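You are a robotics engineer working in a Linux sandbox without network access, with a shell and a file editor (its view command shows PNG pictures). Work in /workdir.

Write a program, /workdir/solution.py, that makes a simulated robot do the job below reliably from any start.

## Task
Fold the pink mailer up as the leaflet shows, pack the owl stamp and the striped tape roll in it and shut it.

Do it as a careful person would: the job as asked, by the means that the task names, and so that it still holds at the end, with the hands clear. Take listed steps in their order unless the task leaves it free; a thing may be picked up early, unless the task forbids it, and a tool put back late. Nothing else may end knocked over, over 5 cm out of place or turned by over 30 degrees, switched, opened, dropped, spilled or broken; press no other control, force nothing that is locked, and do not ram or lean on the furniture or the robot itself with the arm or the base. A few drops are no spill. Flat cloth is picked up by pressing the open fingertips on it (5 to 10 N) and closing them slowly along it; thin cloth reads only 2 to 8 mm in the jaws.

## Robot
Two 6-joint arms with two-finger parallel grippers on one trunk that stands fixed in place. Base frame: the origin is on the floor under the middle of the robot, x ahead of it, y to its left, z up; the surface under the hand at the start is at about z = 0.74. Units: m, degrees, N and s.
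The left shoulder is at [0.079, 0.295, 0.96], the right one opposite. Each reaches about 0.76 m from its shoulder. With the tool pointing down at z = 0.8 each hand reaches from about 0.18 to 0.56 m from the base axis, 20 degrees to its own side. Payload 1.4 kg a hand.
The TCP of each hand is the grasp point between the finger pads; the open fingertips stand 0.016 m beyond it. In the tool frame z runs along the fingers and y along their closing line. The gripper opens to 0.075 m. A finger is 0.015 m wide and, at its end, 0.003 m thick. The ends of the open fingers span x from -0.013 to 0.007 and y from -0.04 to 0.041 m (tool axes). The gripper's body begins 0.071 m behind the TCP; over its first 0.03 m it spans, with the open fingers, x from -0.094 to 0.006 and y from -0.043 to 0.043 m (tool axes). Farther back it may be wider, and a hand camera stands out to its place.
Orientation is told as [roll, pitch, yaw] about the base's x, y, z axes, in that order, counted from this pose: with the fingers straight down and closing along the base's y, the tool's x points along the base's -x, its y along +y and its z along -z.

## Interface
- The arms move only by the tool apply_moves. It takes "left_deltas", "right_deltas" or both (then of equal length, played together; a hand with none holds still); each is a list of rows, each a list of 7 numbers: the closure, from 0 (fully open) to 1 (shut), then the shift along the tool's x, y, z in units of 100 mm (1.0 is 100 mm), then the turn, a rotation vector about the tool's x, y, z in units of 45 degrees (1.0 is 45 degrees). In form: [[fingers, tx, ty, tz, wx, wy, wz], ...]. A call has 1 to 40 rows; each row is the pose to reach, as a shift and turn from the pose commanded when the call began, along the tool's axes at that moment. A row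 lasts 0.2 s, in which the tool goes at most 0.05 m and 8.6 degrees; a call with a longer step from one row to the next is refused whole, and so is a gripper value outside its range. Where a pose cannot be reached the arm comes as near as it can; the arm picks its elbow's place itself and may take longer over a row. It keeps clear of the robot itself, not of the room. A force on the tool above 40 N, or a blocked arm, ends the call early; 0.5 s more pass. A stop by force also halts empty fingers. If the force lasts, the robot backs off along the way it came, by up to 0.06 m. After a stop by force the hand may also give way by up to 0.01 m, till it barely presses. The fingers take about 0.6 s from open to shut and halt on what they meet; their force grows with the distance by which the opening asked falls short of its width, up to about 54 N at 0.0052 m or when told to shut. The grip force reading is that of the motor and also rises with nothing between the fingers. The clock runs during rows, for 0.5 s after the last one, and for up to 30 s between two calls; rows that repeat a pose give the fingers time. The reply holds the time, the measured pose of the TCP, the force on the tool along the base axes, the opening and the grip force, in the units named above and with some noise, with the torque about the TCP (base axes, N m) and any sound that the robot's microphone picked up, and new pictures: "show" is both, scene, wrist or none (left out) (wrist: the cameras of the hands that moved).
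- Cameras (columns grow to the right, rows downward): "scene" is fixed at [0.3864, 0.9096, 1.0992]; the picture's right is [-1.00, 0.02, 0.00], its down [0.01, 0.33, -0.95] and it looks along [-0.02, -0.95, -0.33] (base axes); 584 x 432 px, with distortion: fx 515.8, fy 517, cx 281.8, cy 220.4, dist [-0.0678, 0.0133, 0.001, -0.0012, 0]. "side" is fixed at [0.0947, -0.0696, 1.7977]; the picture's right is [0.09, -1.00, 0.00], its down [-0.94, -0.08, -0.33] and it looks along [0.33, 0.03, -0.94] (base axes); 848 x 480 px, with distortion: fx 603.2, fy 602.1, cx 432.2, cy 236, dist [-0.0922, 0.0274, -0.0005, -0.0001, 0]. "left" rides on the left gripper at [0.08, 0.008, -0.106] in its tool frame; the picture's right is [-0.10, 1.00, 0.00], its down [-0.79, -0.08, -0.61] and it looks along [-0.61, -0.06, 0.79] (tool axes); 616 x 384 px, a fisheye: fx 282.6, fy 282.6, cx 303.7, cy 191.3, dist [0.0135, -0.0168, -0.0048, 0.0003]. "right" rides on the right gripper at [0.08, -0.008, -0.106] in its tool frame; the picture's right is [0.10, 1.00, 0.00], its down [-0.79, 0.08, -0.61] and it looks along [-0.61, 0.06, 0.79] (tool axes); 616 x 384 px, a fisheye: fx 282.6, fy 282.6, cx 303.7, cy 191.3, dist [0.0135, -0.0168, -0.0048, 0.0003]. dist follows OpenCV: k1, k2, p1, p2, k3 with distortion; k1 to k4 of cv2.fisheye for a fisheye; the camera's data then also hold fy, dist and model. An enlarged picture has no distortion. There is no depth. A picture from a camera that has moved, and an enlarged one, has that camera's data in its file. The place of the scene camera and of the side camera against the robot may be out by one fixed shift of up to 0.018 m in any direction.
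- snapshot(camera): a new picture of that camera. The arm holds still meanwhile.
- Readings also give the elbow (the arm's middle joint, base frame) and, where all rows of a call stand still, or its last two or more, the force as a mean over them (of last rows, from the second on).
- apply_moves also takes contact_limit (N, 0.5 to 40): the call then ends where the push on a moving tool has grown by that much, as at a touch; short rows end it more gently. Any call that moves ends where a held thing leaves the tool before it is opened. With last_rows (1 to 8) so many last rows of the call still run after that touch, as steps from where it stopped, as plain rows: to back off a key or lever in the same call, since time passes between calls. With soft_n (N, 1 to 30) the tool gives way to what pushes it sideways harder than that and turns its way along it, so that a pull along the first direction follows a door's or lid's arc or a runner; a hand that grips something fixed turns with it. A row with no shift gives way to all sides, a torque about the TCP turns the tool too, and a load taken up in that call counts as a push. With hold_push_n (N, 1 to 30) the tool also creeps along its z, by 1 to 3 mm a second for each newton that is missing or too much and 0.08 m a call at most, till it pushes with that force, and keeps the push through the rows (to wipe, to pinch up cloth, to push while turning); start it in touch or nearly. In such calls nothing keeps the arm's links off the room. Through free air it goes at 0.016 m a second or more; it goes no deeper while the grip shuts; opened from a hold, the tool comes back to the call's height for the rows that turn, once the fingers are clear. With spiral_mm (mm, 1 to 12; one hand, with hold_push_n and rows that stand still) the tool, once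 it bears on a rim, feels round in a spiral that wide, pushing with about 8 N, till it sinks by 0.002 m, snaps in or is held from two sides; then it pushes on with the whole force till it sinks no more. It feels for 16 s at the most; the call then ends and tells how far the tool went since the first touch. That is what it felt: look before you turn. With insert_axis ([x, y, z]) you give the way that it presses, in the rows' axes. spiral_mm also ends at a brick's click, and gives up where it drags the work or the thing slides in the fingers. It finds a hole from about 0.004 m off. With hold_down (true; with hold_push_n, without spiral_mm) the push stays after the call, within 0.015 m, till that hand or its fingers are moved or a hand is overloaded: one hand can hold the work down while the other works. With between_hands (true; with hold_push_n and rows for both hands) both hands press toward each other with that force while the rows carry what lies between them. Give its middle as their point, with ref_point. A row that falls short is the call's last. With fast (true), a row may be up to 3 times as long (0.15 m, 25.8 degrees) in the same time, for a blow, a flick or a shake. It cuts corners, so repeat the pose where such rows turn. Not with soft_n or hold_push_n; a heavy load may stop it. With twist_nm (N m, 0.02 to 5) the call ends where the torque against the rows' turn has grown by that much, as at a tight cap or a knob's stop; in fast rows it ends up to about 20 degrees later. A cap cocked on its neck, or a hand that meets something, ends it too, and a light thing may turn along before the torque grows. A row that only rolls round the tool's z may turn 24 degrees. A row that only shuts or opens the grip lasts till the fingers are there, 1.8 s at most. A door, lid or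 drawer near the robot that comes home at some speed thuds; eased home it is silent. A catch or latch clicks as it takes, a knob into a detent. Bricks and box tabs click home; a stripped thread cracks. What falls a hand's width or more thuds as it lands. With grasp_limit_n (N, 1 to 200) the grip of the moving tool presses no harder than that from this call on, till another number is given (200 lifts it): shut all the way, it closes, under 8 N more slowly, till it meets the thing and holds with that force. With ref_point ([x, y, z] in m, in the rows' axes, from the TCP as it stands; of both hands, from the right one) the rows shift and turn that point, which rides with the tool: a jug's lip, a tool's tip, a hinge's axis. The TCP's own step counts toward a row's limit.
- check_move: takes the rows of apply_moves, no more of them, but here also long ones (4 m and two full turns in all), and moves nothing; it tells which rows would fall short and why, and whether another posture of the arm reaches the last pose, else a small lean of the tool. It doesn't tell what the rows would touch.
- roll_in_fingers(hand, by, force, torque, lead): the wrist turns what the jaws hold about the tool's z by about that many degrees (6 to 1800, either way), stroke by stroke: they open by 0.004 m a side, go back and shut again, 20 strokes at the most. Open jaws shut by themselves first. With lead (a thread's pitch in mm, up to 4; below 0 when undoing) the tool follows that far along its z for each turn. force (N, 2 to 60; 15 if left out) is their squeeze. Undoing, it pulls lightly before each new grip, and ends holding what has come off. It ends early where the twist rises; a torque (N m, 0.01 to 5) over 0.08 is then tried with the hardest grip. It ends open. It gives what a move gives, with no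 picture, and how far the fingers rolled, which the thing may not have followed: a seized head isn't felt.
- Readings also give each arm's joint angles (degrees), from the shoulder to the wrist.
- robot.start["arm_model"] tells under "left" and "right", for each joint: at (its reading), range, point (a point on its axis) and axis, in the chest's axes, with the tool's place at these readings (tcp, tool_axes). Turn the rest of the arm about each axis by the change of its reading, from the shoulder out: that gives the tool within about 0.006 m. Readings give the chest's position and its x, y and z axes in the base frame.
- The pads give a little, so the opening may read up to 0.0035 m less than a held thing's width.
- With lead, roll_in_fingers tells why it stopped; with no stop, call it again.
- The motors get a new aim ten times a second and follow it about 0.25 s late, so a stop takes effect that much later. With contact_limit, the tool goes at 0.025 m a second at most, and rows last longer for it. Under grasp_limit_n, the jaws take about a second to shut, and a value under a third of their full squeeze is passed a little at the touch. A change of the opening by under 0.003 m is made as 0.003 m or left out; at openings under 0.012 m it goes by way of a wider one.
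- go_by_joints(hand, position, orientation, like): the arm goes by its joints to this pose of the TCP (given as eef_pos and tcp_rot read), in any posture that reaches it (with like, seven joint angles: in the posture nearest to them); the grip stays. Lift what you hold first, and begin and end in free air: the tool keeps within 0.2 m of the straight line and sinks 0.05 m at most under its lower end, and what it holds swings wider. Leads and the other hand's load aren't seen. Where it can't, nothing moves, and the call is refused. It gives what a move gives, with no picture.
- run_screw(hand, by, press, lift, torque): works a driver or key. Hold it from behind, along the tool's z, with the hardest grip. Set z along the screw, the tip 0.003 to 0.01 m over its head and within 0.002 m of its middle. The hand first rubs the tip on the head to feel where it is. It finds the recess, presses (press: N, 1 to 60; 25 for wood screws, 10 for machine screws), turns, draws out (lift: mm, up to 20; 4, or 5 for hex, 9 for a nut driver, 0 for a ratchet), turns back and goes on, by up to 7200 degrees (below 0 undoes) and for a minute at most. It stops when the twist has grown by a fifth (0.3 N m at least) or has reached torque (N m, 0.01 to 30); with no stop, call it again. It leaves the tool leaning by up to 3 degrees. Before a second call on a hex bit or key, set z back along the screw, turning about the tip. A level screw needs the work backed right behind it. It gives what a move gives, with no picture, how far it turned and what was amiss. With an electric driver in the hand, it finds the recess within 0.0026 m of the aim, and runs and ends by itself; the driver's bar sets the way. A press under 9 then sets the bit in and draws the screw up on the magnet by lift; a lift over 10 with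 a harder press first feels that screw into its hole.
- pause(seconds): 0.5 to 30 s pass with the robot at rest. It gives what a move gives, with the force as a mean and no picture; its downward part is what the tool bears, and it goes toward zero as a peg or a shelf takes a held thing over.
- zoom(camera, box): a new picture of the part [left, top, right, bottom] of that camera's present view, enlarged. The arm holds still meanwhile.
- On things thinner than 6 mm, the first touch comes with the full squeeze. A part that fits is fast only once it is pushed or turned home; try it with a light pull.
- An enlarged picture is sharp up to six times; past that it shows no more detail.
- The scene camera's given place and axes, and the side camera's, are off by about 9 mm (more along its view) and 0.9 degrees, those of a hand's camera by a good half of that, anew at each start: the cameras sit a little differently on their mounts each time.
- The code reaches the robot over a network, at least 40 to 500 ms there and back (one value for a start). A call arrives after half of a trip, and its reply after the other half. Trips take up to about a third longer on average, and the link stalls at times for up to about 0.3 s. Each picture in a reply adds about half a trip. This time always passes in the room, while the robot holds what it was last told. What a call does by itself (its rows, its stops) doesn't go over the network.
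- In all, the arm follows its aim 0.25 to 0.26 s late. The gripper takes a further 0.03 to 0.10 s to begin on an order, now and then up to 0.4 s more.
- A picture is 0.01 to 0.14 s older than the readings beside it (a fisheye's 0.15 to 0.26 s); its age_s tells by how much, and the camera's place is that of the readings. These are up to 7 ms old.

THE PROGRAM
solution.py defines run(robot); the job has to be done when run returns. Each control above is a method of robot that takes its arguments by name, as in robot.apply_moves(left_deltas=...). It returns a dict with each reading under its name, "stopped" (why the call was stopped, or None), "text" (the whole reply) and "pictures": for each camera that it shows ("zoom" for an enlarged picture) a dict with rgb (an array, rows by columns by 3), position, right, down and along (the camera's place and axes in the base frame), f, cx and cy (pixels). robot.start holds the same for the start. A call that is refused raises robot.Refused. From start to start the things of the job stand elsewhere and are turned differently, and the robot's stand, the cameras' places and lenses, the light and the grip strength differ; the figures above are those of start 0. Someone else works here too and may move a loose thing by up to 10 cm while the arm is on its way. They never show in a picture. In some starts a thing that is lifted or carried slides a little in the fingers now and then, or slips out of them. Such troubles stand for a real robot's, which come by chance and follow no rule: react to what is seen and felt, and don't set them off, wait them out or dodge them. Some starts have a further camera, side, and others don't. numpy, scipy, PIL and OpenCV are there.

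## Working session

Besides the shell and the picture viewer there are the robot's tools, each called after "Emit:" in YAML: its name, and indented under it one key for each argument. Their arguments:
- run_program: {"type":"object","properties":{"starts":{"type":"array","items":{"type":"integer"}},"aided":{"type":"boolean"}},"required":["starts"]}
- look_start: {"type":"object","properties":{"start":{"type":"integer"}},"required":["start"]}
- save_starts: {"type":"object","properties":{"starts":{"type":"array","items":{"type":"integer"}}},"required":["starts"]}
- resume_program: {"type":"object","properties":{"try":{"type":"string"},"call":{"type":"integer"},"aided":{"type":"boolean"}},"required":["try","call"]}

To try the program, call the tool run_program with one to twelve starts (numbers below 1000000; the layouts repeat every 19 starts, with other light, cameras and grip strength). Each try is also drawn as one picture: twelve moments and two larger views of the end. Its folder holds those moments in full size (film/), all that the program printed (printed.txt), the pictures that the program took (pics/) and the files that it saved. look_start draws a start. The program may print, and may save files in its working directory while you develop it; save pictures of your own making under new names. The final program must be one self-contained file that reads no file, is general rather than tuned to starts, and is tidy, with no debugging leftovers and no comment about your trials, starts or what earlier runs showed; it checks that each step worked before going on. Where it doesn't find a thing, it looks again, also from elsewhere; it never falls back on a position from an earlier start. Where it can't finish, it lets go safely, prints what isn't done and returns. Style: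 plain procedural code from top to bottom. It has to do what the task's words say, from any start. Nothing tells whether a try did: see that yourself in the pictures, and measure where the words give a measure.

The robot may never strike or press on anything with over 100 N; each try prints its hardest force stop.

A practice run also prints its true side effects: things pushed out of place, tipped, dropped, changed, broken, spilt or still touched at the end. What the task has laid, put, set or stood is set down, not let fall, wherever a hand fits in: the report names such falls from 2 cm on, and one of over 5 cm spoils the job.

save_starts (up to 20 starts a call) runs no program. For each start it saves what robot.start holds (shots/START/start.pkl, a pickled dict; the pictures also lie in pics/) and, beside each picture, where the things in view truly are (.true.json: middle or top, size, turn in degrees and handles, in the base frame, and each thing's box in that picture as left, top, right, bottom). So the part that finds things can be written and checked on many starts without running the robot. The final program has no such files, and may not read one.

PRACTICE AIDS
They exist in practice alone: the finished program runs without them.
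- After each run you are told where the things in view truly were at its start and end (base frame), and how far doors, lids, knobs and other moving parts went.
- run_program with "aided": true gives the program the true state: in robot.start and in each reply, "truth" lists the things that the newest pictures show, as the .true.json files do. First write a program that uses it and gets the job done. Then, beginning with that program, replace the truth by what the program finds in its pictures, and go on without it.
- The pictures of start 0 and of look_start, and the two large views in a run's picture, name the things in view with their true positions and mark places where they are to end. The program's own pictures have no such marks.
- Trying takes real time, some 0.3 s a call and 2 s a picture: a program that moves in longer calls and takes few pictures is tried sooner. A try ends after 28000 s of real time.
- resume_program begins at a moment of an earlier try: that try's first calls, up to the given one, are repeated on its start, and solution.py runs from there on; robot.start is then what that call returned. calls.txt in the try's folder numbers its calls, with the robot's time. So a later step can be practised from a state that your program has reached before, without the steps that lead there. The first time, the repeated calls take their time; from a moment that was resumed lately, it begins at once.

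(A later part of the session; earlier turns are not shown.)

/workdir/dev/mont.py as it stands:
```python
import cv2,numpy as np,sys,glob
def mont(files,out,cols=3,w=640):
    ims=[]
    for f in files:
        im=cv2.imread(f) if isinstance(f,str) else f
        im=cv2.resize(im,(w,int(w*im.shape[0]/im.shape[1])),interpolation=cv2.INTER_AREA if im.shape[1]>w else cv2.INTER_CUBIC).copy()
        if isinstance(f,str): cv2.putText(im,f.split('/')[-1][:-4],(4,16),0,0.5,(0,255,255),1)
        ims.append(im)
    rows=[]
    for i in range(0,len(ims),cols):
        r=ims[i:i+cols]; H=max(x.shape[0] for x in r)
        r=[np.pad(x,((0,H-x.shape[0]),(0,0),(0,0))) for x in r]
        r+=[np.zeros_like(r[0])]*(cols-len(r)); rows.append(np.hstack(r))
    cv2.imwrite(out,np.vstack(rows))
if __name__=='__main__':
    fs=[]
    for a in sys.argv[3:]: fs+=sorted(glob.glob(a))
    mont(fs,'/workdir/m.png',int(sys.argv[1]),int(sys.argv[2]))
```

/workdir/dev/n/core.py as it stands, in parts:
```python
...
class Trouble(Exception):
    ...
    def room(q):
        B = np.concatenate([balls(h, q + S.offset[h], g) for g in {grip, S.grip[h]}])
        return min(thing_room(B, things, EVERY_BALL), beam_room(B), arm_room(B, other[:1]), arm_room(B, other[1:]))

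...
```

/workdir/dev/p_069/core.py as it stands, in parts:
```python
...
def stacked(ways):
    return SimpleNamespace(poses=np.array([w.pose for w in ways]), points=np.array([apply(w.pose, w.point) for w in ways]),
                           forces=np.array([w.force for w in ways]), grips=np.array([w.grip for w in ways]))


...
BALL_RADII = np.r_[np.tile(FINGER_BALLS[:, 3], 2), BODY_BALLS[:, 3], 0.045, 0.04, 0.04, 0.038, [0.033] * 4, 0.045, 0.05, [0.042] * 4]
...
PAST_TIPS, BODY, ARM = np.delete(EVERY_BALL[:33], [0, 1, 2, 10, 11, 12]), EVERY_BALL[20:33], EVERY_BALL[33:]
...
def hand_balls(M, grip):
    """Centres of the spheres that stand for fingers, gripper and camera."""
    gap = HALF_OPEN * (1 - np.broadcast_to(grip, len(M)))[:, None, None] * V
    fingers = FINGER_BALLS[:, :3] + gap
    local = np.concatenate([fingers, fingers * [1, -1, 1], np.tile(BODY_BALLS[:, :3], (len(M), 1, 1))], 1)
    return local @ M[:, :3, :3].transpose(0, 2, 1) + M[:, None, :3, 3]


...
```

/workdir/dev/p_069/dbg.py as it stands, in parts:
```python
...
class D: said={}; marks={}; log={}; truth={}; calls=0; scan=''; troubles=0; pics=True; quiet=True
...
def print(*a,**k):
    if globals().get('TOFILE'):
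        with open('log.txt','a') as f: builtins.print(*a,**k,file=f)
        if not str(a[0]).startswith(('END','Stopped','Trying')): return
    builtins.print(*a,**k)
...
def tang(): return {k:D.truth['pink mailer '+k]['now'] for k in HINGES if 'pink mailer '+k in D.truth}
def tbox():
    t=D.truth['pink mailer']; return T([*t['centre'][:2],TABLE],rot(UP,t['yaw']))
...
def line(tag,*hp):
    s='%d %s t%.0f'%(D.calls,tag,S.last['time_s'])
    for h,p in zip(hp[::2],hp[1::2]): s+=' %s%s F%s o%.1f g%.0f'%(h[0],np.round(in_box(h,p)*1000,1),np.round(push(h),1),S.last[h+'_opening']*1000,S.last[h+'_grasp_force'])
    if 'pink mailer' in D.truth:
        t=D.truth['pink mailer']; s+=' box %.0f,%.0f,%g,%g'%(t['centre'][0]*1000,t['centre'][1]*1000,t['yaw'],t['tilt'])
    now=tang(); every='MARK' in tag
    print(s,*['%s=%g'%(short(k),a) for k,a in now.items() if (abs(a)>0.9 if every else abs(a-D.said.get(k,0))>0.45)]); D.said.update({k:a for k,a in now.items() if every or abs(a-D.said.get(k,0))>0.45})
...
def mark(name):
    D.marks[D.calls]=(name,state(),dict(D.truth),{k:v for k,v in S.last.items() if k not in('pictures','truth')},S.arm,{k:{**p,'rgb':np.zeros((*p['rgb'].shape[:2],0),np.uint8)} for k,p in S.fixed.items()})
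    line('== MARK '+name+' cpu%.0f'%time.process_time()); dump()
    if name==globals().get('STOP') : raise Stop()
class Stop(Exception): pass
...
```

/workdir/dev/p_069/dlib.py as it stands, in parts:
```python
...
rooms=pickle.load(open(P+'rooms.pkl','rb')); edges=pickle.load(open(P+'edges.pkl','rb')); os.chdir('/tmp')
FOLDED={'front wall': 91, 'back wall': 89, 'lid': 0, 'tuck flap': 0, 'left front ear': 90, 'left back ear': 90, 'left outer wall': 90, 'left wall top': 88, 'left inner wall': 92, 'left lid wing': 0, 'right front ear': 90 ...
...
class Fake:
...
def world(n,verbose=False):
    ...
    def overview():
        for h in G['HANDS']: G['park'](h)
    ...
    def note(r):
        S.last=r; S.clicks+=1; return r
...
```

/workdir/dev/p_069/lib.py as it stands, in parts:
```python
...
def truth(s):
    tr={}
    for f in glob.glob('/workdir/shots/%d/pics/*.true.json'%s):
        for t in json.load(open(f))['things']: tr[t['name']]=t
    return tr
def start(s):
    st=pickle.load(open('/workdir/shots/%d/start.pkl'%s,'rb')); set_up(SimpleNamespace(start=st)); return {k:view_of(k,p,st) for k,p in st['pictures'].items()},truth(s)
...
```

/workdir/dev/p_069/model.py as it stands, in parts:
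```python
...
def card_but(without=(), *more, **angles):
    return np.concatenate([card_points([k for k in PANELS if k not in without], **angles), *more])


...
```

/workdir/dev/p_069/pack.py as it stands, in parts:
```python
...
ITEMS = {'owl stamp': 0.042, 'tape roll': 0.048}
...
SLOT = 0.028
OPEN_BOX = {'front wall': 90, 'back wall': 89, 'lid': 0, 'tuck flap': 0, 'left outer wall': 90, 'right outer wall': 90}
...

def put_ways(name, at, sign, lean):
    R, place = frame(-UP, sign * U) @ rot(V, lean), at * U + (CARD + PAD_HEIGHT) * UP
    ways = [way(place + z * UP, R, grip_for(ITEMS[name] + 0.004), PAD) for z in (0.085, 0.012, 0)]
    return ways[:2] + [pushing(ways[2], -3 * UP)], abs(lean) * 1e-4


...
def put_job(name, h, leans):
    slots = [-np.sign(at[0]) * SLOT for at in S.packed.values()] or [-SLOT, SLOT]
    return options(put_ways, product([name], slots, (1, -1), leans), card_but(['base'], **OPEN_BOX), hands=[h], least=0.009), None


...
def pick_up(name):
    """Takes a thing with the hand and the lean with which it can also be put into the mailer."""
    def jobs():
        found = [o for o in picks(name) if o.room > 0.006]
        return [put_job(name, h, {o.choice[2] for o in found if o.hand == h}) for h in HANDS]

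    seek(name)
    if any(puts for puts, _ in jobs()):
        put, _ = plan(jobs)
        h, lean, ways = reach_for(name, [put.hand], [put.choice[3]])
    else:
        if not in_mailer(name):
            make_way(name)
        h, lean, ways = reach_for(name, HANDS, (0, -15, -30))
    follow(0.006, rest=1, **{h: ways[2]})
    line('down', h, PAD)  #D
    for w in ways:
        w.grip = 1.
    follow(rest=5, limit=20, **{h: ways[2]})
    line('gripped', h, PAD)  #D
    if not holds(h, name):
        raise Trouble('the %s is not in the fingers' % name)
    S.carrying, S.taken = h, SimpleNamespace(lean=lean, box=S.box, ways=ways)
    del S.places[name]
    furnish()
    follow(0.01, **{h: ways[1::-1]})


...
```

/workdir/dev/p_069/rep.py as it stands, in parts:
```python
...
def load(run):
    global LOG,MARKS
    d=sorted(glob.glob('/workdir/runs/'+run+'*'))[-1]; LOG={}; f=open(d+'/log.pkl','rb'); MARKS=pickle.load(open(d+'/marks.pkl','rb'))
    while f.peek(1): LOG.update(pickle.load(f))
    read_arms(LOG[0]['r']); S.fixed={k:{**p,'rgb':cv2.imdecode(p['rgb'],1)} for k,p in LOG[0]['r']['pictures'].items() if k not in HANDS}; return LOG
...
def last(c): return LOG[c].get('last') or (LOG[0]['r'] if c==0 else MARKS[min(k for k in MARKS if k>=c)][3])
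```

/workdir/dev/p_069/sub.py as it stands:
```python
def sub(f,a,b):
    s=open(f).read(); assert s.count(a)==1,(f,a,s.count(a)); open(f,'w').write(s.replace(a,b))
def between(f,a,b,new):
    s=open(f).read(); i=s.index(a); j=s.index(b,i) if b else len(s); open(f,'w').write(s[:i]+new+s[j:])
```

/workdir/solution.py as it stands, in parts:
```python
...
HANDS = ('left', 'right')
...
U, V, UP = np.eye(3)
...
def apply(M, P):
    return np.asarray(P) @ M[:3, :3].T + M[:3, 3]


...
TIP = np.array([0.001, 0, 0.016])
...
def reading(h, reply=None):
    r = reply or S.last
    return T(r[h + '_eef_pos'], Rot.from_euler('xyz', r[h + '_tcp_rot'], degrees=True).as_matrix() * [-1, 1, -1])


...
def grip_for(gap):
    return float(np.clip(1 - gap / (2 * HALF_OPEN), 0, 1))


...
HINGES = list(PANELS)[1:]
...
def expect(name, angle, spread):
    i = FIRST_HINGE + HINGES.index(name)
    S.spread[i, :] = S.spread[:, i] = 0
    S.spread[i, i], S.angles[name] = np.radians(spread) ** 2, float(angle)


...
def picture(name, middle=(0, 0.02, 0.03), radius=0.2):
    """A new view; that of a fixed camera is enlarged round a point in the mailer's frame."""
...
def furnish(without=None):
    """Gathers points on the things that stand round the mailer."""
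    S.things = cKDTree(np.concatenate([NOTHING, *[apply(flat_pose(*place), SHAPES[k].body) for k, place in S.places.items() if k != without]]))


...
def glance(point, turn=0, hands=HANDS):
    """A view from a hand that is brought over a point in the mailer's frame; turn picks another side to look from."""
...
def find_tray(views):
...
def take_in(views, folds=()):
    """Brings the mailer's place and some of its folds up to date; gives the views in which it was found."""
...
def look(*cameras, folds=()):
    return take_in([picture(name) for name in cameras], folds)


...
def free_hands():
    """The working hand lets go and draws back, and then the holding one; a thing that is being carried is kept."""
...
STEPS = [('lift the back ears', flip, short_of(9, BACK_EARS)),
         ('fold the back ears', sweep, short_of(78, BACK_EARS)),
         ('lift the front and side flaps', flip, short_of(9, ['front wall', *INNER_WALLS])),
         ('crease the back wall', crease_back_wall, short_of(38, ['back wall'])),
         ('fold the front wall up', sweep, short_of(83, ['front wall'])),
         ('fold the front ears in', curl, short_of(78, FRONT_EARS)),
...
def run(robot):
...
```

View /workdir/runs/069_start130/film.png

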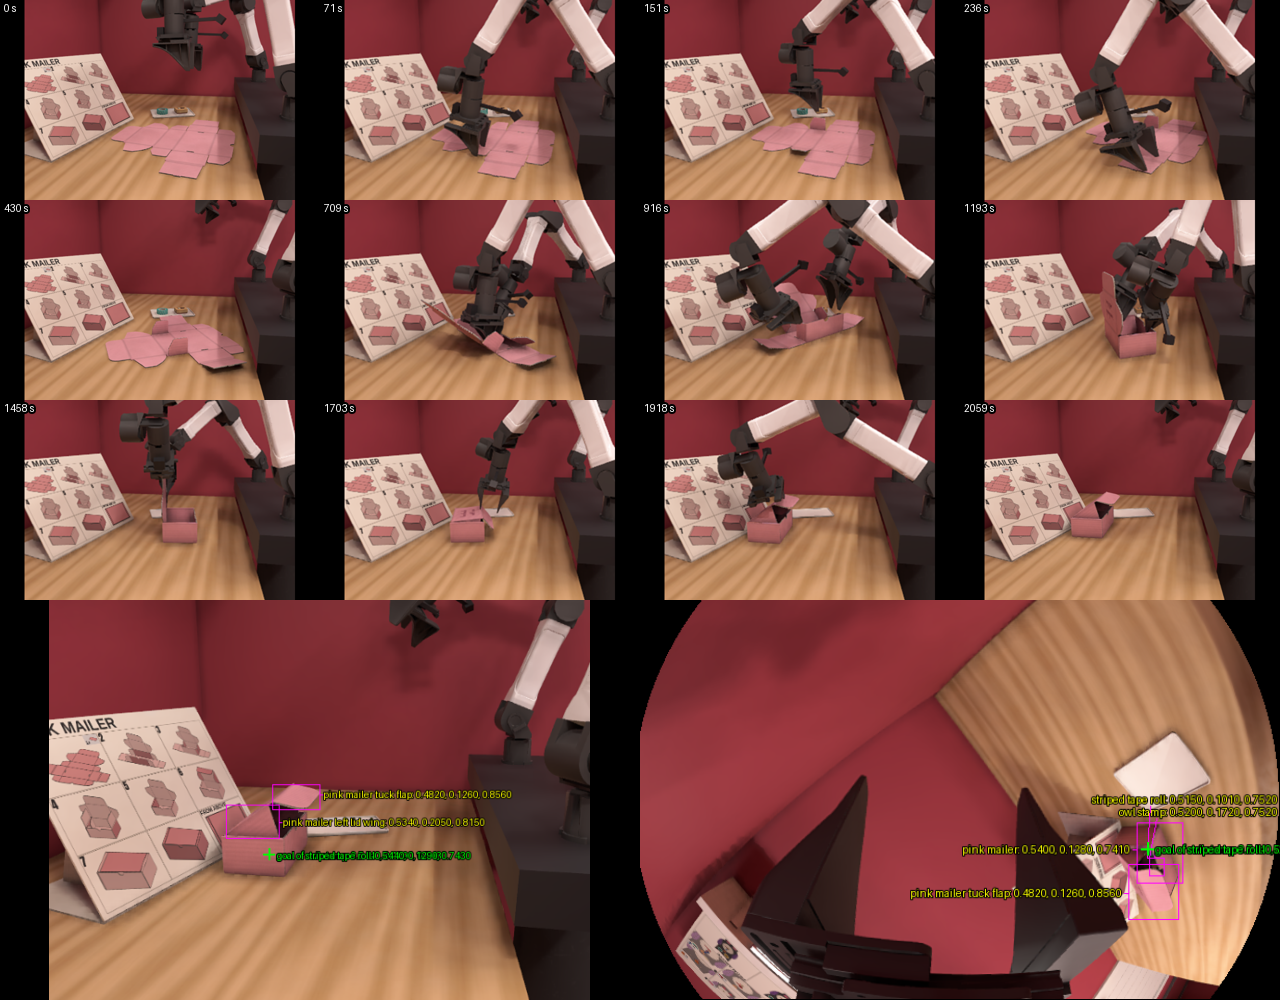

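```bash
cd /workdir/runs/069_start130; awk '$2>1490' calls.txt | awk '{printf "%s:%s:%s ", $1,int($2),substr($4,1,1)}' | cut -c1-1900; echo; ls pics | grep png | sort -n | tail -75 | sed 's/.png//' | tr '\n' ' '; sed -n 60,92p /workdir/dev/p/dbg.py; cat /workdir/dev/p/mk.sh
```

```text
835:1491:a 836:1491:s 837:1492:a 838:1493:a 839:1494:a 840:1496:a 841:1497:a 842:1498:a 843:1499:a 844:1501:a 845:1502:a 846:1503:a 847:1504:a 848:1505:a 849:1507:a 850:1508:a 851:1509:a 852:1510:a 853:1511:a 854:1513:a 855:1518:a 856:1521:a 857:1521:s 858:1521:z 859:1521:z 860:1521:s 861:1531:a 862:1532:a 863:1532:s 864:1533:a 865:1536:a 866:1545:a 867:1547:a 868:1548:a 869:1551:a 870:1552:g 871:1559:a 872:1559:s 873:1559:s 874:1560:z 875:1560:z 876:1566:g 877:1570:a 878:1570:s 879:1571:a 880:1573:a 881:1575:a 882:1577:a 883:1579:a 884:1580:a 885:1581:a 886:1582:a 887:1584:a 888:1586:a 889:1588:a 890:1589:a 891:1591:a 892:1592:a 893:1594:a 894:1596:a 895:1597:a 896:1598:a 897:1599:a 898:1601:a 899:1604:a 900:1604:s 901:1604:z 902:1604:z 903:1605:s 904:1609:a 905:1609:s 906:1610:a 907:1611:a 908:1613:a 909:1614:a 910:1616:a 911:1617:a 912:1618:a 913:1619:a 914:1620:a 915:1621:a 916:1622:a 917:1623:a 918:1624:a 919:1626:a 920:1627:a 921:1628:a 922:1630:a 923:1631:a 924:1632:a 925:1633:a 926:1635:a 927:1638:a 928:1638:s 929:1638:z 930:1638:z 931:1639:s 932:1644:a 933:1644:s 934:1645:a 935:1646:a 936:1648:a 937:1649:a 938:1651:a 939:1652:a 940:1654:a 941:1655:a 942:1657:a 943:1658:a 944:1659:a 945:1660:a 946:1661:a 947:1662:a 948:1663:a 949:1664:a 950:1666:a 951:1668:a 952:1669:a 953:1670:a 954:1671:a 955:1674:a 956:1674:s 957:1674:z 958:1675:z 959:1675:s 960:1679:a 961:1679:s 962:1681:a 963:1682:a 964:1683:a 965:1685:a 966:1687:a 967:1688:a 968:1689:a 969:1691:a 970:1692:a 971:1693:a 972:1694:a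 973:1695:a 974:1696:a 975:1697:a 976:1699:a 977:1700:a 978:1702:a 979:1703:a 980:1704:a 981:1705:a 982:1706:a 983:1709:a 984:1709:s 985:1710:z 986:1710:z 987:1710:s 988:1718:a 989:1719:s 990:1719:s 991:1719:s 992:1719:s 993:1727:a 994:1727:s 995:1728:z 996:1728:z 997:1728:s 998:1731:a 999:1732:a 1000:1733:a 1001:1735:a 1002:1737:a 1003:1738:a 1004:1739:a 1005:1740:a 1006:1741:a 1

989_zoom 990_zoom 991_right 993_left 1016_left 1017_zoom 1018_zoom 1019_right 1021_left 1045_left 1046_zoom 1047_zoom 1048_right 1050_scene 1051_side 1052_left 1053_right 1055_left 1056_zoom 1057_zoom 1058_right 1070_left 1071_zoom 1072_zoom 1073_right 1075_left 1076_zoom 1077_zoom 1078_right 1089_left 1090_zoom 1091_zoom 1092_right 1095_right 1102_right 1103_zoom 1104_zoom 1105_left 1108_left 1131_left 1132_zoom 1133_zoom 1134_right 1136_left 1159_left 1160_zoom 1161_zoom 1162_right 1164_left 1188_left 1189_zoom 1190_zoom 1191_right 1193_scene 1194_side 1195_left 1196_right 1199_left 1200_zoom 1201_zoom 1202_right 1212_left 1213_zoom 1214_zoom 1215_right 1217_left 1226_left 1227_zoom 1228_zoom 1229_right 1231_left 1254_left 1255_zoom 1256_zoom 1257_right     key=(where,len(S.locked))
    if key==getattr(D,'inject',None): D.inject=None; first(); raise Trouble('injected')
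def inject_drop(h,w):
    if not globals().get('DROPS'): return
    share=DROPS.pop(0)
    if share is None: return
    end=aims(h,stacked([w]),S.box)[1][0]; path=free_route(h,ik(h,S.command[h])[0],end,{1.})
    travel(h,path[int(share*(len(path)-1))],1.); line('dropping',h,PAD); print('   at',true_pose(h)[:3,3].round(3))
    play({h:[S.command[h]]*4},{h:[0.,0.,1.,1.]})
    raise Trouble('injected drop')
def troubled():
    D.troubles+=1; line('TROUBLE')
    if D.troubles>globals().get('TROUBLES',3): raise Stop()
def go_line(o):
    print('  go',o.hand,'room %.0f/%.0f cost %.0f'%(o.room*1000,getattr(S,'room',0)*1000,o.cost*1000),aims(o.hand,stacked(o.ways),S.box)[0][2].round(),o.make.__name__,*[a if isinstance(a,str) else np.round(a,3) for a in o.choice if not isinstance(a,list)])
_run=run; _set_up=set_up; _survey=survey
def set_up(robot):
    if 'SAVED' in globals():
        name,st,D.truth,S.last,S.arm,S.fixed=pickle.loads(zlib.decompress(base64.b64decode(SAVED))); vars(S).update(pickle.loads(st)); S.robot=robot; furnish()
        D.calls=SAVED_CALL-1; note(robot.start); del STEPS[:[s[0] for s in STEPS].index(name) if name!='survey' else 0]; return
    _set_up(robot); D.calls=-1; note(robot.start)
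    if not globals().get('SIDECAM',int(abs(robot.start['left_eef_pos'][0])*1e4+0.5)%2): S.fixed.pop('side',None)
    if globals().get('INJECT'): D.inject=[('creased',0),('creased',1),('lift',1),None,None][int(abs(robot.start['right_eef_pos'][0])*1e4+0.5)%5]
    print('cameras',list(S.fixed),getattr(D,'inject',None))
def survey():
    if 'SAVED' not in globals(): _survey(); mark('survey')
def run(robot):
    try: _run(robot)
    except Stop: print('STOP')
    except Exception:
        import traceback; print('END crash',traceback.format_exc()[-900:])
    finally:
        dump(); print('END cpu%.0f'%time.process_time(),[m[0][:22] for m in D.marks.values()][-1:],'troubles',D.troubles); line('MARK end')
#!/bin/bash
cd /workdir/dev/p; cat core.py model.py vis.py world.py find.py see.py place.py ops.py pack.py main.py dbg.py > /workdir/solution.py; echo TOFILE=1 >> /workdir/solution.py; for a in "$@"; do if [ -f "$a" ]; then cat "$a"; else echo "$a"; fi >> /workdir/solution.py; done; python3 -m py_compile /workdir/solution.py
```

```bash
cd /workdir/runs/069_start130; ls pics | grep png | sort -n | sed 's/.png//' | awk -F_ '$1>840 && $1<995' | tr '\n' ' '; python3 - <<'E'
import glob,re,sys
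sys.path.insert(0,'/workdir/dev')
from mont import mont
fs=sorted(glob.glob('pics/*.png'),key=lambda f:int(re.search(r'(\d+)_',f)[1]))
fs=[f for f in fs if 880<int(re.search(r'(\d+)_',f)[1])<965]
print(len(fs))
mont(fs[:16],'/workdir/m.png',4,400)
E
```

```text
841_left 842_zoom 843_zoom 844_right 846_left 850_left 851_zoom 852_zoom 853_right 855_right 877_right 878_zoom 879_zoom 880_left 883_right 884_zoom 885_zoom 886_left 889_right 890_zoom 891_zoom 892_left 894_left 915_left 916_zoom 917_zoom 918_right 921_right 931_left 932_right 933_zoom 934_zoom 937_left 959_left 960_zoom 961_zoom 962_right 964_left 988_left 989_zoom 990_zoom 991_right 993_left 24
```

View /workdir/m.png

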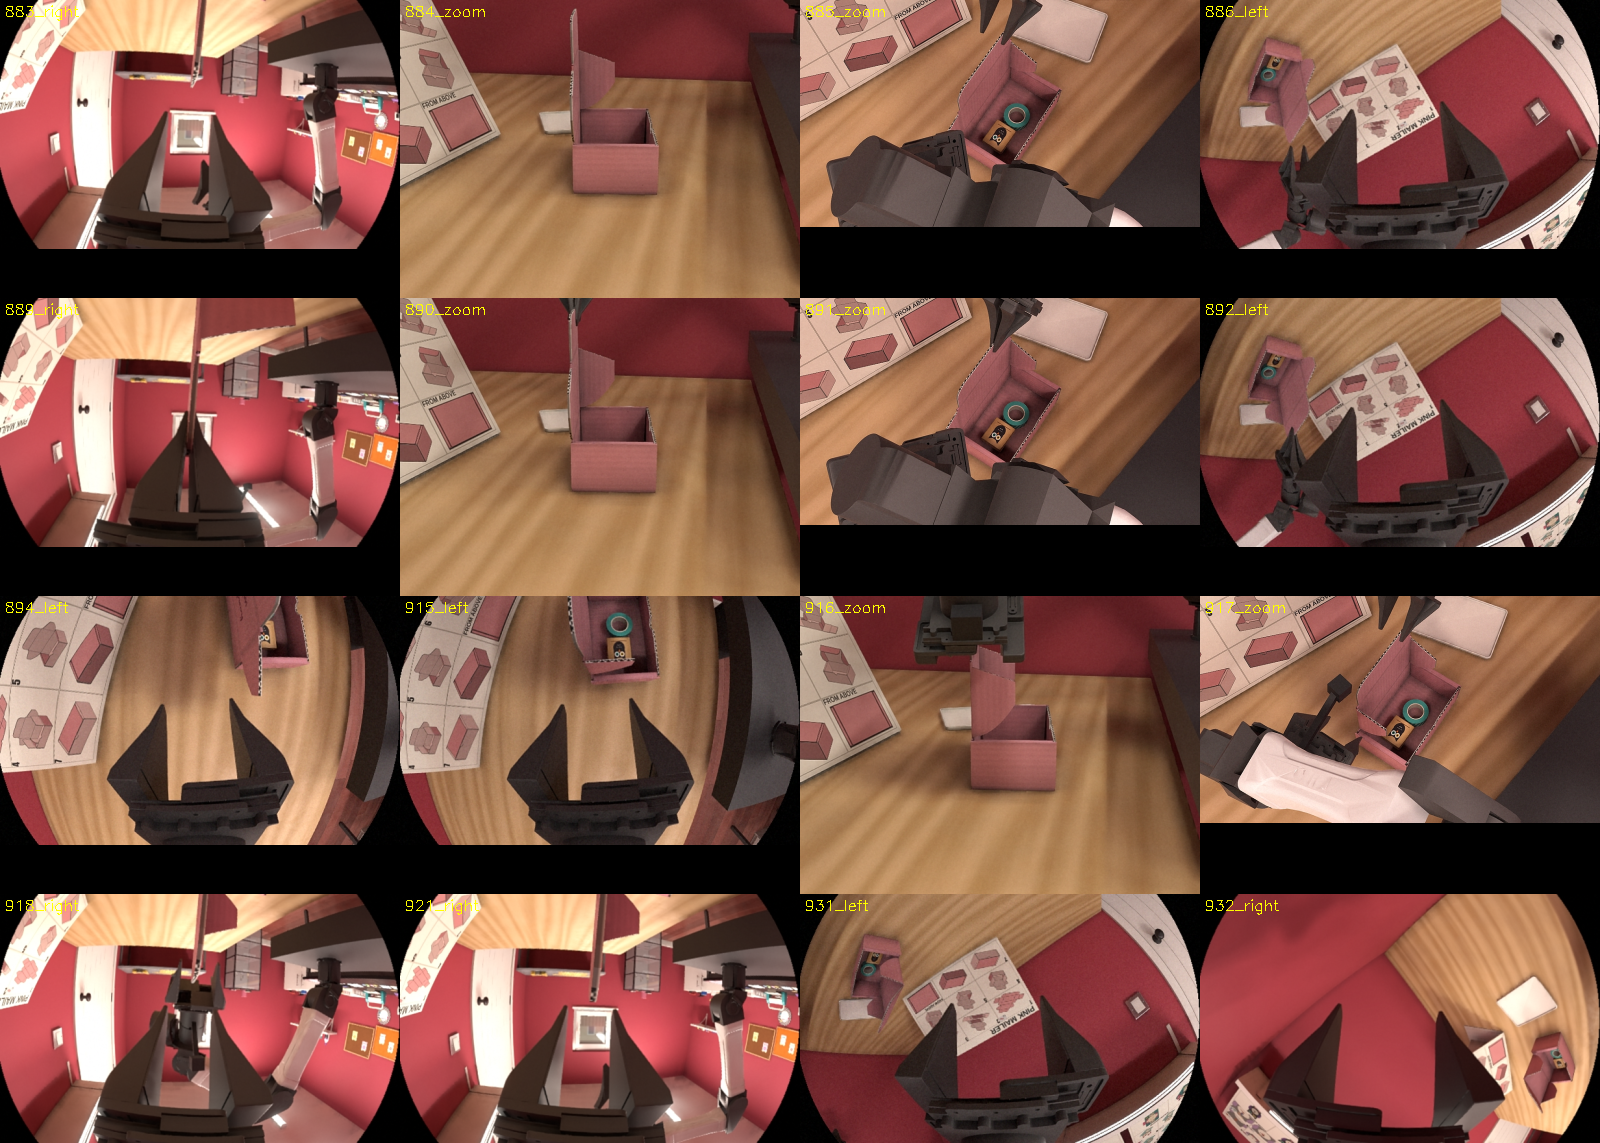

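```bash
cd /workdir/runs/069_start130; python3 - <<'E'
import sys
sys.path.insert(0,'/workdir/dev')
from mont import mont
mont(['pics/%s.png'%n for n in '933_zoom 934_zoom 937_left 960_zoom 961_zoom 964_left 989_zoom 990_zoom'.split()],'/workdir/m.png',4,400)
E
cd /workdir/dev/p; sed -n 405,440p ops.py | cut -c1-200; grep -n "def kept" -A6 ops.py
```

```text
            follow(0.004, rest=1, **{h: way(goal, R, grip_for(gap), force=-force * UP)})
            line('slide %.1f %d g%.1f' % (gap * 1000, force, S.last[h + '_grasp_force']), h, TIP)  #D
        follow(0.01, **{h: way(in_box(h), R, grip_for(gap), force=-2 * UP)})
    free = way(in_box(h), R, astride.grip)
    follow(0.01, **{h: [free, free, shifted(free, 0.075 * UP)]})


def press_top(side, h, across):
    """Presses the top of a double wall, which sends the tab right home."""
    spots = [SIDE[side] * across * U + v * V + 0.064 * UP for v in (-0.025, -0.01, 0.005)]
    presses = options(press_ways, product(spots, [V, U], [0.75, 1.], (1, -1), range(-30, 31, 10), [15]), card_but(side_panels(side)), hands=[h])
    found = [o for o in rated(presses, S.box) if (o.choice[1] is V) == (o.choice[2] < 1) and arm_room(o.balls, balls_now(OTHER[h])) > 0.008]
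    if found:
        hold(found[0])
        let_go(h)


# ---------------------------------------------------------------- the lid

def bend_ways(at, sign, lean, turn):
    """The hand takes the tuck flap and turns it over, bearing down on the lid and holding it back."""
    hinge, out, up, axis = crease('tuck flap', at)
    begin = S.angles['tuck flap']
    along, normal = rot(axis, begin) @ out, rot(axis, begin) @ up
    R = rot(normal, lean) @ frame(-along, sign * axis)
    ways = [way(hinge + 0.036 * along - z * R[:, 2], R, grip) for z, grip in ((0.055, 0.55), (0.038, 0.55), (0, 0.55), (0, 1.))]
    fold, rest = apply(np.linalg.inv(ways[3].pose), hinge), kept(turn) + 4
    for a, load in [(a, ramp(a, begin, begin + 20)) for a in np.linspace(begin, turn, 10)] + [(a, ramp(a, rest, turn)) for a in np.linspace(turn, rest, 5)[1:]]:
        ways.append(way(hinge + 0.006 * load * up, rot(axis, a - begin) @ R, 1., fold, -(2 + 3 * load) * out - 1.2 * load * up))
    free = way(apply(ways[-1].pose, TIP), ways[-1].pose[:3, :3], 0.55)
    return ways + [free, free, shifted(free, -0.05 * free.pose[:3, 2])], (104 - turn) * 4e-4 + abs(lean) * 2e-5


def bend_tuck():
    choices = list(product((-0.05, -0.03, 0, 0.03, 0.05), (1, -1), range(-90, 91, 15), (104, 96, 88)))
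    choices = [c for c in choices if abs(c[2]) < 70 or abs(c[0]) > 0.04]
8:def kept(angle):
9-    """The fold that a crease keeps after it was bent this far."""
10-    return 0.575 * max(angle - 9, 0)
11-
12-
13-def moment(name, angle):
14-    """What it takes to hold a crease at this angle."""
```

View /workdir/m.png

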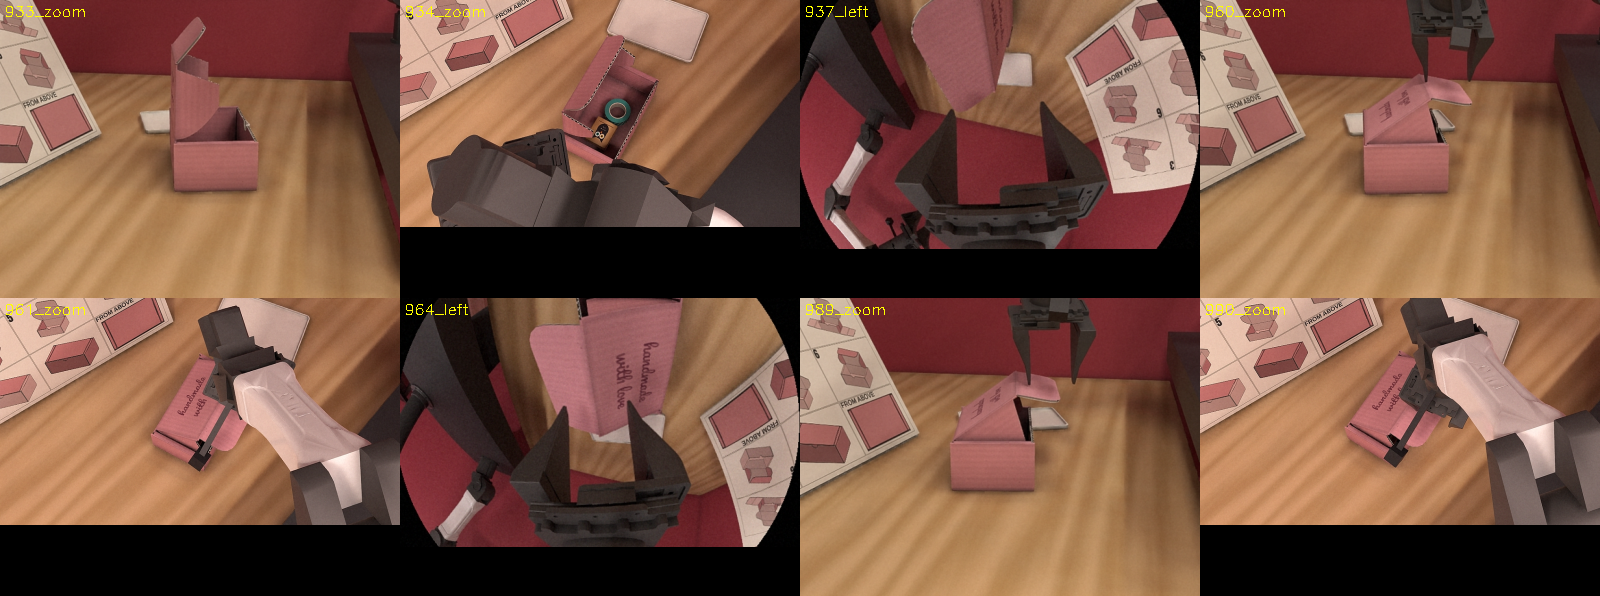

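```bash
cd /workdir/dev/p; export OMP_NUM_THREADS=1 OPENBLAS_NUM_THREADS=1; cat dlib.py | cut -c1-220; cat dpack.py | cut -c1-260; python3 - <<'E'
import json,numpy as np
for n in ('692_right','720_right','728_right'):
    j=json.load(open('/workdir/runs/069_start128/pics/%s.json'%n)); print(n,{k:np.round(j[k],3).tolist() for k in ('position','right','down','along')})
E
```

```text
# dry world for single steps
import sys,pickle,json,glob,time,os
import numpy as np
from scipy.spatial.transform import Rotation as Rot
P='/workdir/dev/p/'
src=''.join(open(P+f+'.py').read() for f in 'core model vis world find see place ops pack main dbg'.split())
rooms=pickle.load(open(P+'rooms.pkl','rb')); edges=pickle.load(open(P+'edges.pkl','rb')); os.chdir('/tmp')
FOLDED={'front wall': 91, 'back wall': 89, 'lid': 0, 'tuck flap': 0, 'left front ear': 90, 'left back ear': 90, 'left outer wall': 90, 'left wall top': 88, 'left inner wall': 92, 'left lid wing': 0, 'right front ear': 90
class Refused(Exception): pass
class Fake:
    Refused=Refused
    def __init__(s,n,G):
        s.G=G; s.start=pickle.load(open('/workdir/shots/%d/start.pkl'%n,'rb'))
        s.r={k:v for k,v in s.start.items() if k not in('pictures','truth')}; s.r['text']=''; s.r['stopped']=None
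    def apply_moves(s,**k):
        G=s.G; S=G['S']; s.r=dict(s.r); n=0
        for h in G['HANDS']:
            if h+'_deltas' in k:
                R=np.array(k[h+'_deltas']); n=len(R); assert n<=40 and R[:,0].min()>=0 and R[:,0].max()<=1,R[:,0]
                M=[np.eye(4)]+[G['T'](r[1:4]/10,G['rotv'](np.radians(r[4:]*45))) for r in R]
                P=S.command[h]@M[-1]; q=G['ik'](h,P)[0]
                s.r[h+'_eef_pos']=P[:3,3]; s.r[h+'_tcp_rot']=Rot.from_matrix(P[:3,:3]*[-1,1,-1]).as_euler('xyz',degrees=True)
                s.r[h+'_joint angles']=np.insert(q,2,0); s.r[h+'_opening']=0.075*(1-R[-1,0])
        s.r['text']='click'; s.r['time_s']+=0.2*n+0.6; return s.r
    def pause(s,seconds): s.r['time_s']+=seconds; return s.r
def world(n,verbose=False):
    G={}; exec(src,G); G['TOFILE']=0; G['TROUBLES']=99; S=G['S']; room=rooms[n]; out=G['OUT']=[]
    def overview():
        for h in G['HANDS']: G['park'](h)
    truth=G['TRUTH']={k:np.array(v,float) for k,v in room.items() if k!='box'}
    def find_item(views,name,middle,span):
        S.places[name]=np.array(middle,float) if span==0.04 else truth[name].copy(); return True
    def note(r):
        S.last=r; S.clicks+=1; return r
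    def go_line(o): out.append('%s:%s%.0f/%.0f'%(o.make.__name__[:3],o.hand[0],min(o.room,getattr(S,'room',1))*1000,o.cost*1000))
    def pr(*a,**k):
        if verbose: print(*a)
        if str(a[0]).startswith('Trying'): out.append('!'+a[0].split(': ')[1])
    G.update(overview=overview,find_tray=lambda v:None,find_item=find_item,look=lambda *a,**k:True,take_in=lambda *a,**k:True,picture=lambda *a,**k:None,dump=lambda:None,line=lambda *a:None,mark=lambda n:None,retrim=lamb
    G['set_up'](Fake(n,G)); S.box=G['flat_pose'](*room['box']); S.edge=edges[n]; S.places.update({k:v.copy() for k,v in truth.items()}); G['furnish'](); overview()
    return G,S
# dry packing only, things anywhere on the tray.  dpack.py seed...
import sys; sys.path.insert(0,'/workdir/dev/p')
from dlib import *
for seed in map(int,sys.argv[1:]):
    n=seed%19; G,S=world(n); rng=np.random.default_rng(seed); t=time.time()
    S.angles.update({k:a+rng.normal()*2 for k,a in FOLDED.items()}); S.locked=['left','right']
    for h in G['HANDS']: S.offset[h]=rng.normal(size=6)*[0.6,0.6,0.6,2,2,2.5]
    while 1:
        b=np.array([0.39,0.14,-90])+rng.normal(size=3)*[0.03,0.04,25]
        if G['card_room'](b[None])[0]>0.02: break
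    S.box=G['flat_pose'](*b); tray=G['flat_pose'](*S.places['tray']); name=['owl stamp','tape roll'][rng.integers(2)]; other=[k for k in G['ITEMS'] if k!=name][0]
    while 1:
        p=G['TRUTH'][name]+[*rng.uniform(0.03,0.1)*np.array(G['cs'](rng.uniform(0,360))),rng.normal()*10]
        body=G['apply'](G['flat_pose'](*p),G['SHAPES'][name].body); loc=G['apply'](np.linalg.inv(tray),body)[:,:2]
        inside=(np.abs(loc)<[0.057,0.087]).all(); outside=(np.abs(loc)>[0.063,0.093]).any(1).all() and os.environ.get('OFF')
        if (inside or outside) and G['cdist'](body,G['apply'](G['flat_pose'](*G['TRUTH'][other]),G['SHAPES'][other].body)).min()>0.004 and np.linalg.norm((p-G['TRUTH'][other])[:2])>0.047 and p[0]>S.edge+0.03 and p[1]>-0.36: break
    G['TRUTH'][name]=p; ok='ok'; old=G['go_line']
    G['go_line']=lambda o:(old(o),o.make.__name__=='pick_ways' and G['OUT'].append(str(o.choice[1:])))
    try: G['insist'](*G['STEPS'][7])
    except G['Trouble'] as e: ok='FAIL '+str(e)
    print(seed,n,ok,name,np.round(G['apply'](np.linalg.inv(tray),[*p[:2],0])[:2],3),np.round(p,3),'%.0fs'%(time.time()-t),' '.join(x for x in G['OUT'] if x[:3] not in('pre','cla','way'))[:200],flush=True)
692_right {'position': [0.314, 0.037, 0.902], 'right': [-0.828, 0.559, -0.054], 'down': [0.149, 0.312, 0.938], 'along': [0.542, 0.768, -0.341]}
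720_right {'position': [0.35, 0.078, 0.906], 'right': [-0.844, 0.534, -0.047], 'down': [0.141, 0.307, 0.941], 'along': [0.517, 0.788, -0.335]}
728_right {'position': [0.347, 0.066, 0.884], 'right': [-0.852, 0.522, -0.041], 'down': [0.129, 0.287, 0.949], 'along': [0.507, 0.804, -0.312]}
```

```bash
cd /workdir/dev/p; export OMP_NUM_THREADS=1 OPENBLAS_NUM_THREADS=1; cat > /tmp/a.py <<'E'
import sys; sys.path.insert(0,'/workdir/dev/p')
from dlib import *
G,S=world(14); globals().update({k:v for k,v in G.items() if k not in('print',)})
S.angles.update(FOLDED); S.locked=['left','right']
card=cKDTree(card_but(['base'],**OPEN_BOX))
for name in ITEMS:
  for at in (-SLOT,SLOT):
    r=[]
    for lean in range(-45,46,15):
        ways,_=put_ways(name,at,1,lean); rows=stacked(ways); B=hand_balls(rows.poses,rows.grips)
        g=(card.query(B[:,PAST_TIPS])[0]-BALL_RADII[PAST_TIPS]); i=np.unravel_index(g.argmin(),g.shape)
        r.append('%d:%.1f(w%d b%d z%.0f)'%(lean,g.min()*1000,i[0],PAST_TIPS[i[1]],B[2,7,2]*1000))
    print(name,at,*r)
d=np.array([0.141,0.307,0.941]);a=np.array([0.517,0.788,-0.335]);r=np.array([-0.844,0.534,-0.047])
Rc=np.c_[r,d,a]; m=np.array([[0.10,1,0],[-.79,.08,-.61],[-.61,.06,.79]]).T
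R=Rc@np.linalg.inv(m); print(R.round(2), np.degrees(np.arcsin(R[2,0])))
E
python3 /tmp/a.py
```

```text
owl stamp -0.028 -45:1.6(w2 b31 z118) -30:3.4(w2 b32 z111) -15:8.3(w2 b18 z98) 0:-1.7(w2 b16 z79) 15:-8.0(w1 b5 z56) 30:-4.9(w1 b15 z29) 45:-4.4(w1 b15 z2)
owl stamp 0.028 -45:-1.2(w2 b18 z118) -30:7.9(w2 b8 z111) -15:8.4(w1 b19 z98) 0:8.2(w1 b19 z79) 15:3.9(w2 b7 z56) 30:-12.6(w2 b26 z29) 45:-20.8(w2 b29 z2)
tape roll -0.028 -45:1.6(w2 b31 z118) -30:3.4(w2 b32 z111) -15:5.3(w2 b18 z98) 0:-1.9(w2 b6 z79) 15:-6.7(w2 b9 z56) 30:-7.8(w1 b15 z29) 45:-6.7(w1 b15 z2)
tape roll 0.028 -45:-1.2(w2 b8 z118) -30:5.1(w1 b18 z111) -15:5.4(w1 b19 z98) 0:5.2(w1 b19 z79) 15:3.9(w2 b7 z56) 30:-12.6(w2 b26 z29) 45:-20.8(w2 b29 z2)
[[-0.51 -0.79 0.32]
 [-0.67 0.6 0.44]
 [-0.54 0.01 -0.84]] -32.7102587683292
```

```bash
cd /workdir/runs; for d in 05[6-9]_* 06[0-2]_*; do [ -f $d/log.txt ] && grep -a -A12 "put_ways tape" $d/log.txt | awk -v d=$d '/put_ways/{printf "%s %s lean %s sign %s at %s |", d,$2,$NF,$(NF-1),$(NF-2)} / (set|opened) /{for(i=1;i<=NF;i++) if($i ~ /^o[0-9]/) printf " %s %s", $2,$i; if($2=="opened"){s=$0; sub(/.* box /,"",s); printf " %s", s}} /MSG/{printf " MSG"} END{print ""}'; done | grep -v '^$' | cut -c1-150 | awk '{c[$4]++; if($4<=-30 || $4>0 || NR<6) print} END{for(k in c) print k,c[k]}'
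```

```text
056_start6 right lean 0 sign -30 at 1 | set o47.1 opened o53.1 357,154,-117,0 fw=88.9 bw=89
059_start58 right lean 5 sign -30 at 1 | set o46.1 MSG opened o52.7 376,143,-115,2
059_start64 right lean 5 sign -30 at 1 | set o46.9 MSG opened o53.9 354,162,-112,0
059_start68 right lean 5 sign -15 at 1 | set o46.0 opened o52.0 382,98,-117,0 bw=89 l=-1.5
059_start71 right lean 5 sign -30 at 1 | set o46.4 MSG opened o52.2 422,144,-119,1
061_start106 right lean -30 sign 1 at -0.028 | set o47.1 opened o52.0 413,134,-128,0 fw=88.7 bw=88.9
-30 1
-15 14
0 1
5 4
```

```bash
cd /workdir/runs/069_start128; python3 - <<'E'
import cv2,numpy as np
a=cv2.imread('pics/729_zoom.png'); b=cv2.imread('pics/730_zoom.png'); print(a.shape,b.shape)
a=cv2.resize(a[:int(a.shape[0]*.6),int(a.shape[1]*.2):int(a.shape[1]*.85)],None,fx=2,fy=2,interpolation=cv2.INTER_CUBIC)
b=b[int(b.shape[0]*.15):int(b.shape[0]*.8),int(b.shape[1]*.25):int(b.shape[1]*.78)]
b=cv2.resize(b,(int(b.shape[1]*a.shape[0]/b.shape[0]),a.shape[0]),interpolation=cv2.INTER_CUBIC)
im=np.hstack([a,b]); im=(255*(im/255.)**0.6).astype(np.uint8)
cv2.imwrite('/workdir/m.png',im)
E
```

```text
(436, 584, 3) (482, 848, 3)
```

View /workdir/m.png

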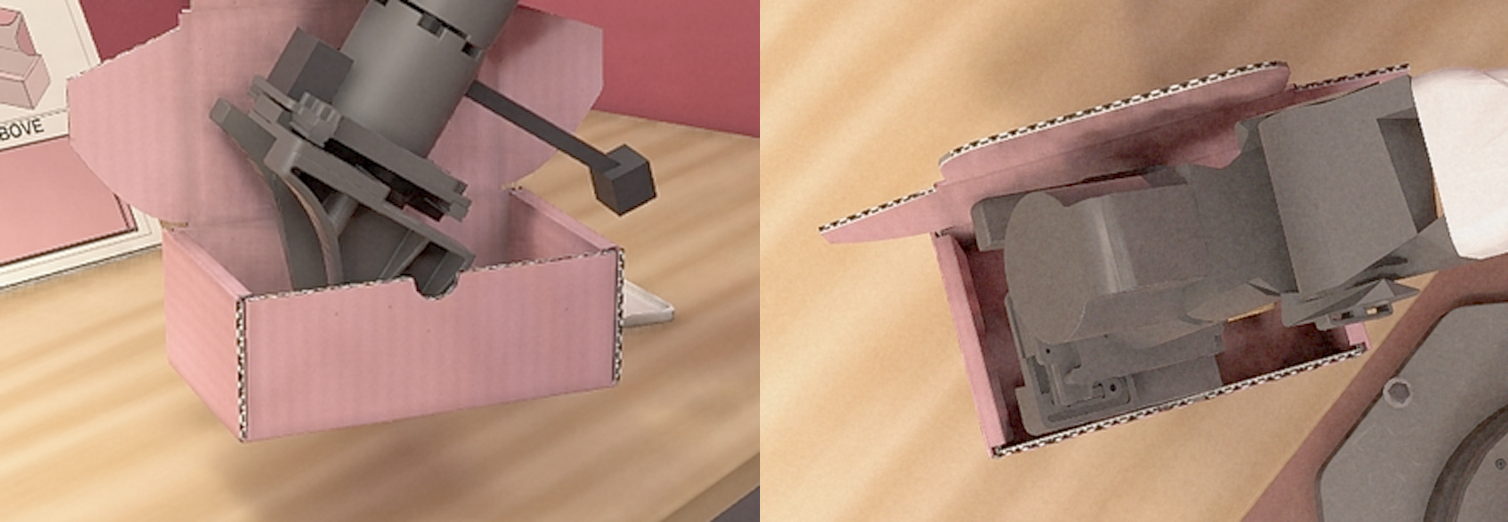

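```bash
cd /workdir/runs; for d in 05[6-9]_* 06[0-2]_*; do [ -f $d/log.txt ] && grep -a -A14 "bend_ways" $d/log.txt | awk -v d=$d '/bend_ways/{printf "%s %s %s %s at %s sg %s lean %s turn %s |", d,$2,$3,$4,$(NF-3),$(NF-2),$(NF-1),$NF; n=0} /MSG/{printf " MSG"} / waited /{w=1; for(i=1;i<=NF;i++) if($i ~ /^tf=/) printf " W%s",$i} / see /&&w{for(i=1;i<=NF;i++) if($i ~ /^tf:/) printf " %s",$i; w=0} END{print ""}'; done | grep -v '^$' | cut -c1-130 | sort -k10,10n | awk 'NR%2==0'
```

```text
056_start6 right room 28/28 at 0 sg 1 lean -60 turn 75 | Wtf=110.8 tf:64/66.1
060_start79 right room 23/23 at -0.05 sg 1 lean -60 turn 104 | Wtf=98.7
060_start85 right room 20/20 at -0.05 sg 1 lean -60 turn 96 | tf:62/55.7
061_start100 right room 22/22 at -0.05 sg 1 lean -60 turn 96 |
061_start102 right room 25/25 at -0.05 sg 1 lean -60 turn 104 |
061_start107 right room 27/27 at -0.05 sg 1 lean -60 turn 96 |
061_start93 right room 27/27 at -0.05 sg 1 lean -60 turn 104 |
061_start97 right room 16/16 at -0.05 sg 1 lean -60 turn 88 |
059_start68 right room 47/47 at 0.04 sg 1 lean -45 turn 60 |059_start68 left room 44/44 at 0 sg -1 lean 0 turn 60 | tf:87/27.5
```

Emit:
save_starts:
  starts: [128,130]

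```text
shots/128: start.pkl, pics/000_scene.true.json, pics/000_right.true.json, pics/000_left.true.json, pics/000_side.true.json
shots/130: start.pkl, pics/000_scene.true.json, pics/000_right.true.json, pics/000_left.true.json, pics/000_side.true.json
```

```bash
cd /workdir/dev/p; export OMP_NUM_THREADS=1 OPENBLAS_NUM_THREADS=1; cat > boot.py <<'E'
# usage: boot.py start step_index packed_count [settings] -> debug build that takes up a clean try from the truth
import sys; sys.path.insert(0,'/workdir/dev/p')
from dlib import *
import zlib,base64,subprocess
n,step,packed=map(int,sys.argv[1:4])
G={}; exec(src,G); S=G['S']; G['_set_up'](Fake(n,G)); room=rooms[n%19]
S.edge=edges[n%19]; S.places.update({k:np.array(v,float) for k,v in room.items() if k!='box'}); S.angles.update(FOLDED); S.locked=['left','right']
blob=base64.b64encode(zlib.compress(pickle.dumps((G['state'](),S.arm,{k:{**p,'rgb':np.zeros((*p['rgb'].shape[:2],0),np.uint8)} for k,p in S.fixed.items()}))))
subprocess.run(['./mk.sh',*sys.argv[4:]],cwd='/workdir/dev/p',check=True)
open('/workdir/solution.py','a').write('''
BOOT=%r
def set_up(robot):
    st,S.arm,S.fixed=pickle.loads(zlib.decompress(base64.b64decode(BOOT))); vars(S).update(pickle.loads(st)); S.robot=robot; note(robot.start)
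    builtins.print(robot.start['text'][:900] if globals().get('TEXT') else '')
    S.command={h:reading(h) for h in HANDS}; S.grip={h:grip_for(S.last[h+'_opening']) for h in HANDS}; S.adrift=set(HANDS)
    for k in (*S.fixed,*HANDS): note(robot.snapshot(camera=k))
    S.box=tbox(); S.angles.update(tang()); line('MARK boot','left',TIP,'right',TIP)
    for name,k in list(zip(ITEMS,('owl stamp','striped tape roll')))[:%d]:
        del S.places[name]; S.packed[name]=apply(np.linalg.inv(S.box),D.truth[k]['centre'])[:2] if k in D.truth else (0,0)
    for k in HINGES: expect(k,S.angles[k],1.5)
    furnish(); del STEPS[:%d]
def survey():
    for k in S.fixed: picture(k,radius=0.25)
    free_hands(); take_in(overview()); take_in([glance(0.05*UP,hands=['left'])]); take_in([glance(0.05*UP,hands=['right'])]); find_tray(overview()); look(*S.fixed,*HANDS,folds=['lid']); mark(STEPS[0][0]); builtins.print('booted')
    if globals().get('BOOTONLY'): raise Stop()
'''%(blob,packed,step))
E
python3 - <<'E'
from sub import *
sub('pack.py','''def put_ways(name, at, sign, lean):
    R, place''','''def put_ways(name, at, sign, lean, taken):
    """The hand leans but little, or the fingers' wide roots would jam between the walls; a thing taken at another lean tips flat."""
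    if abs(lean - taken) > 30:
        return [], 0
    R, place''')
sub('pack.py',"-3 * UP)], abs(lean) * 1e-4","-3 * UP)], abs(lean) * 1e-4 + abs(lean - taken) * 5e-4")
sub('pack.py',"product([name], slots, (1, -1), leans)","product([name], slots, (1, -1), (0, -15), leans)")
sub('pack.py',"[put.choice[3]]","[put.choice[4]]")
E
python3 boot.py 130 8 2 TEXT=1 BOOTONLY=1 && tail -3 /workdir/solution.py | cut -c1-100; nproc
```

```text
    for k in S.fixed: picture(k,radius=0.25)
    free_hands(); take_in(overview()); take_in([glance(0.05*UP,hands=['left'])]); take_in([glance(0.
    if globals().get('BOOTONLY'): raise Stop()
1
```

```bash
cd /workdir/dev/p; export OMP_NUM_THREADS=1 OPENBLAS_NUM_THREADS=1; sed -i "s/G\['go_line'\]=lambda o:(old(o),o.make.__name__=='pick_ways' and G\['OUT'\].append(str(o.choice\[1:\])))/G['go_line']=lambda o:(old(o),o.make.__name__ in('pick_ways','put_ways') and G['OUT'].append(str(o.choice[-2:]).replace(' ','')))/" dpack.py; (nohup python3 dpack.py $(seq 300 375) > /tmp/dpack1.txt 2>&1 &) ; echo started
```

```text
started
```

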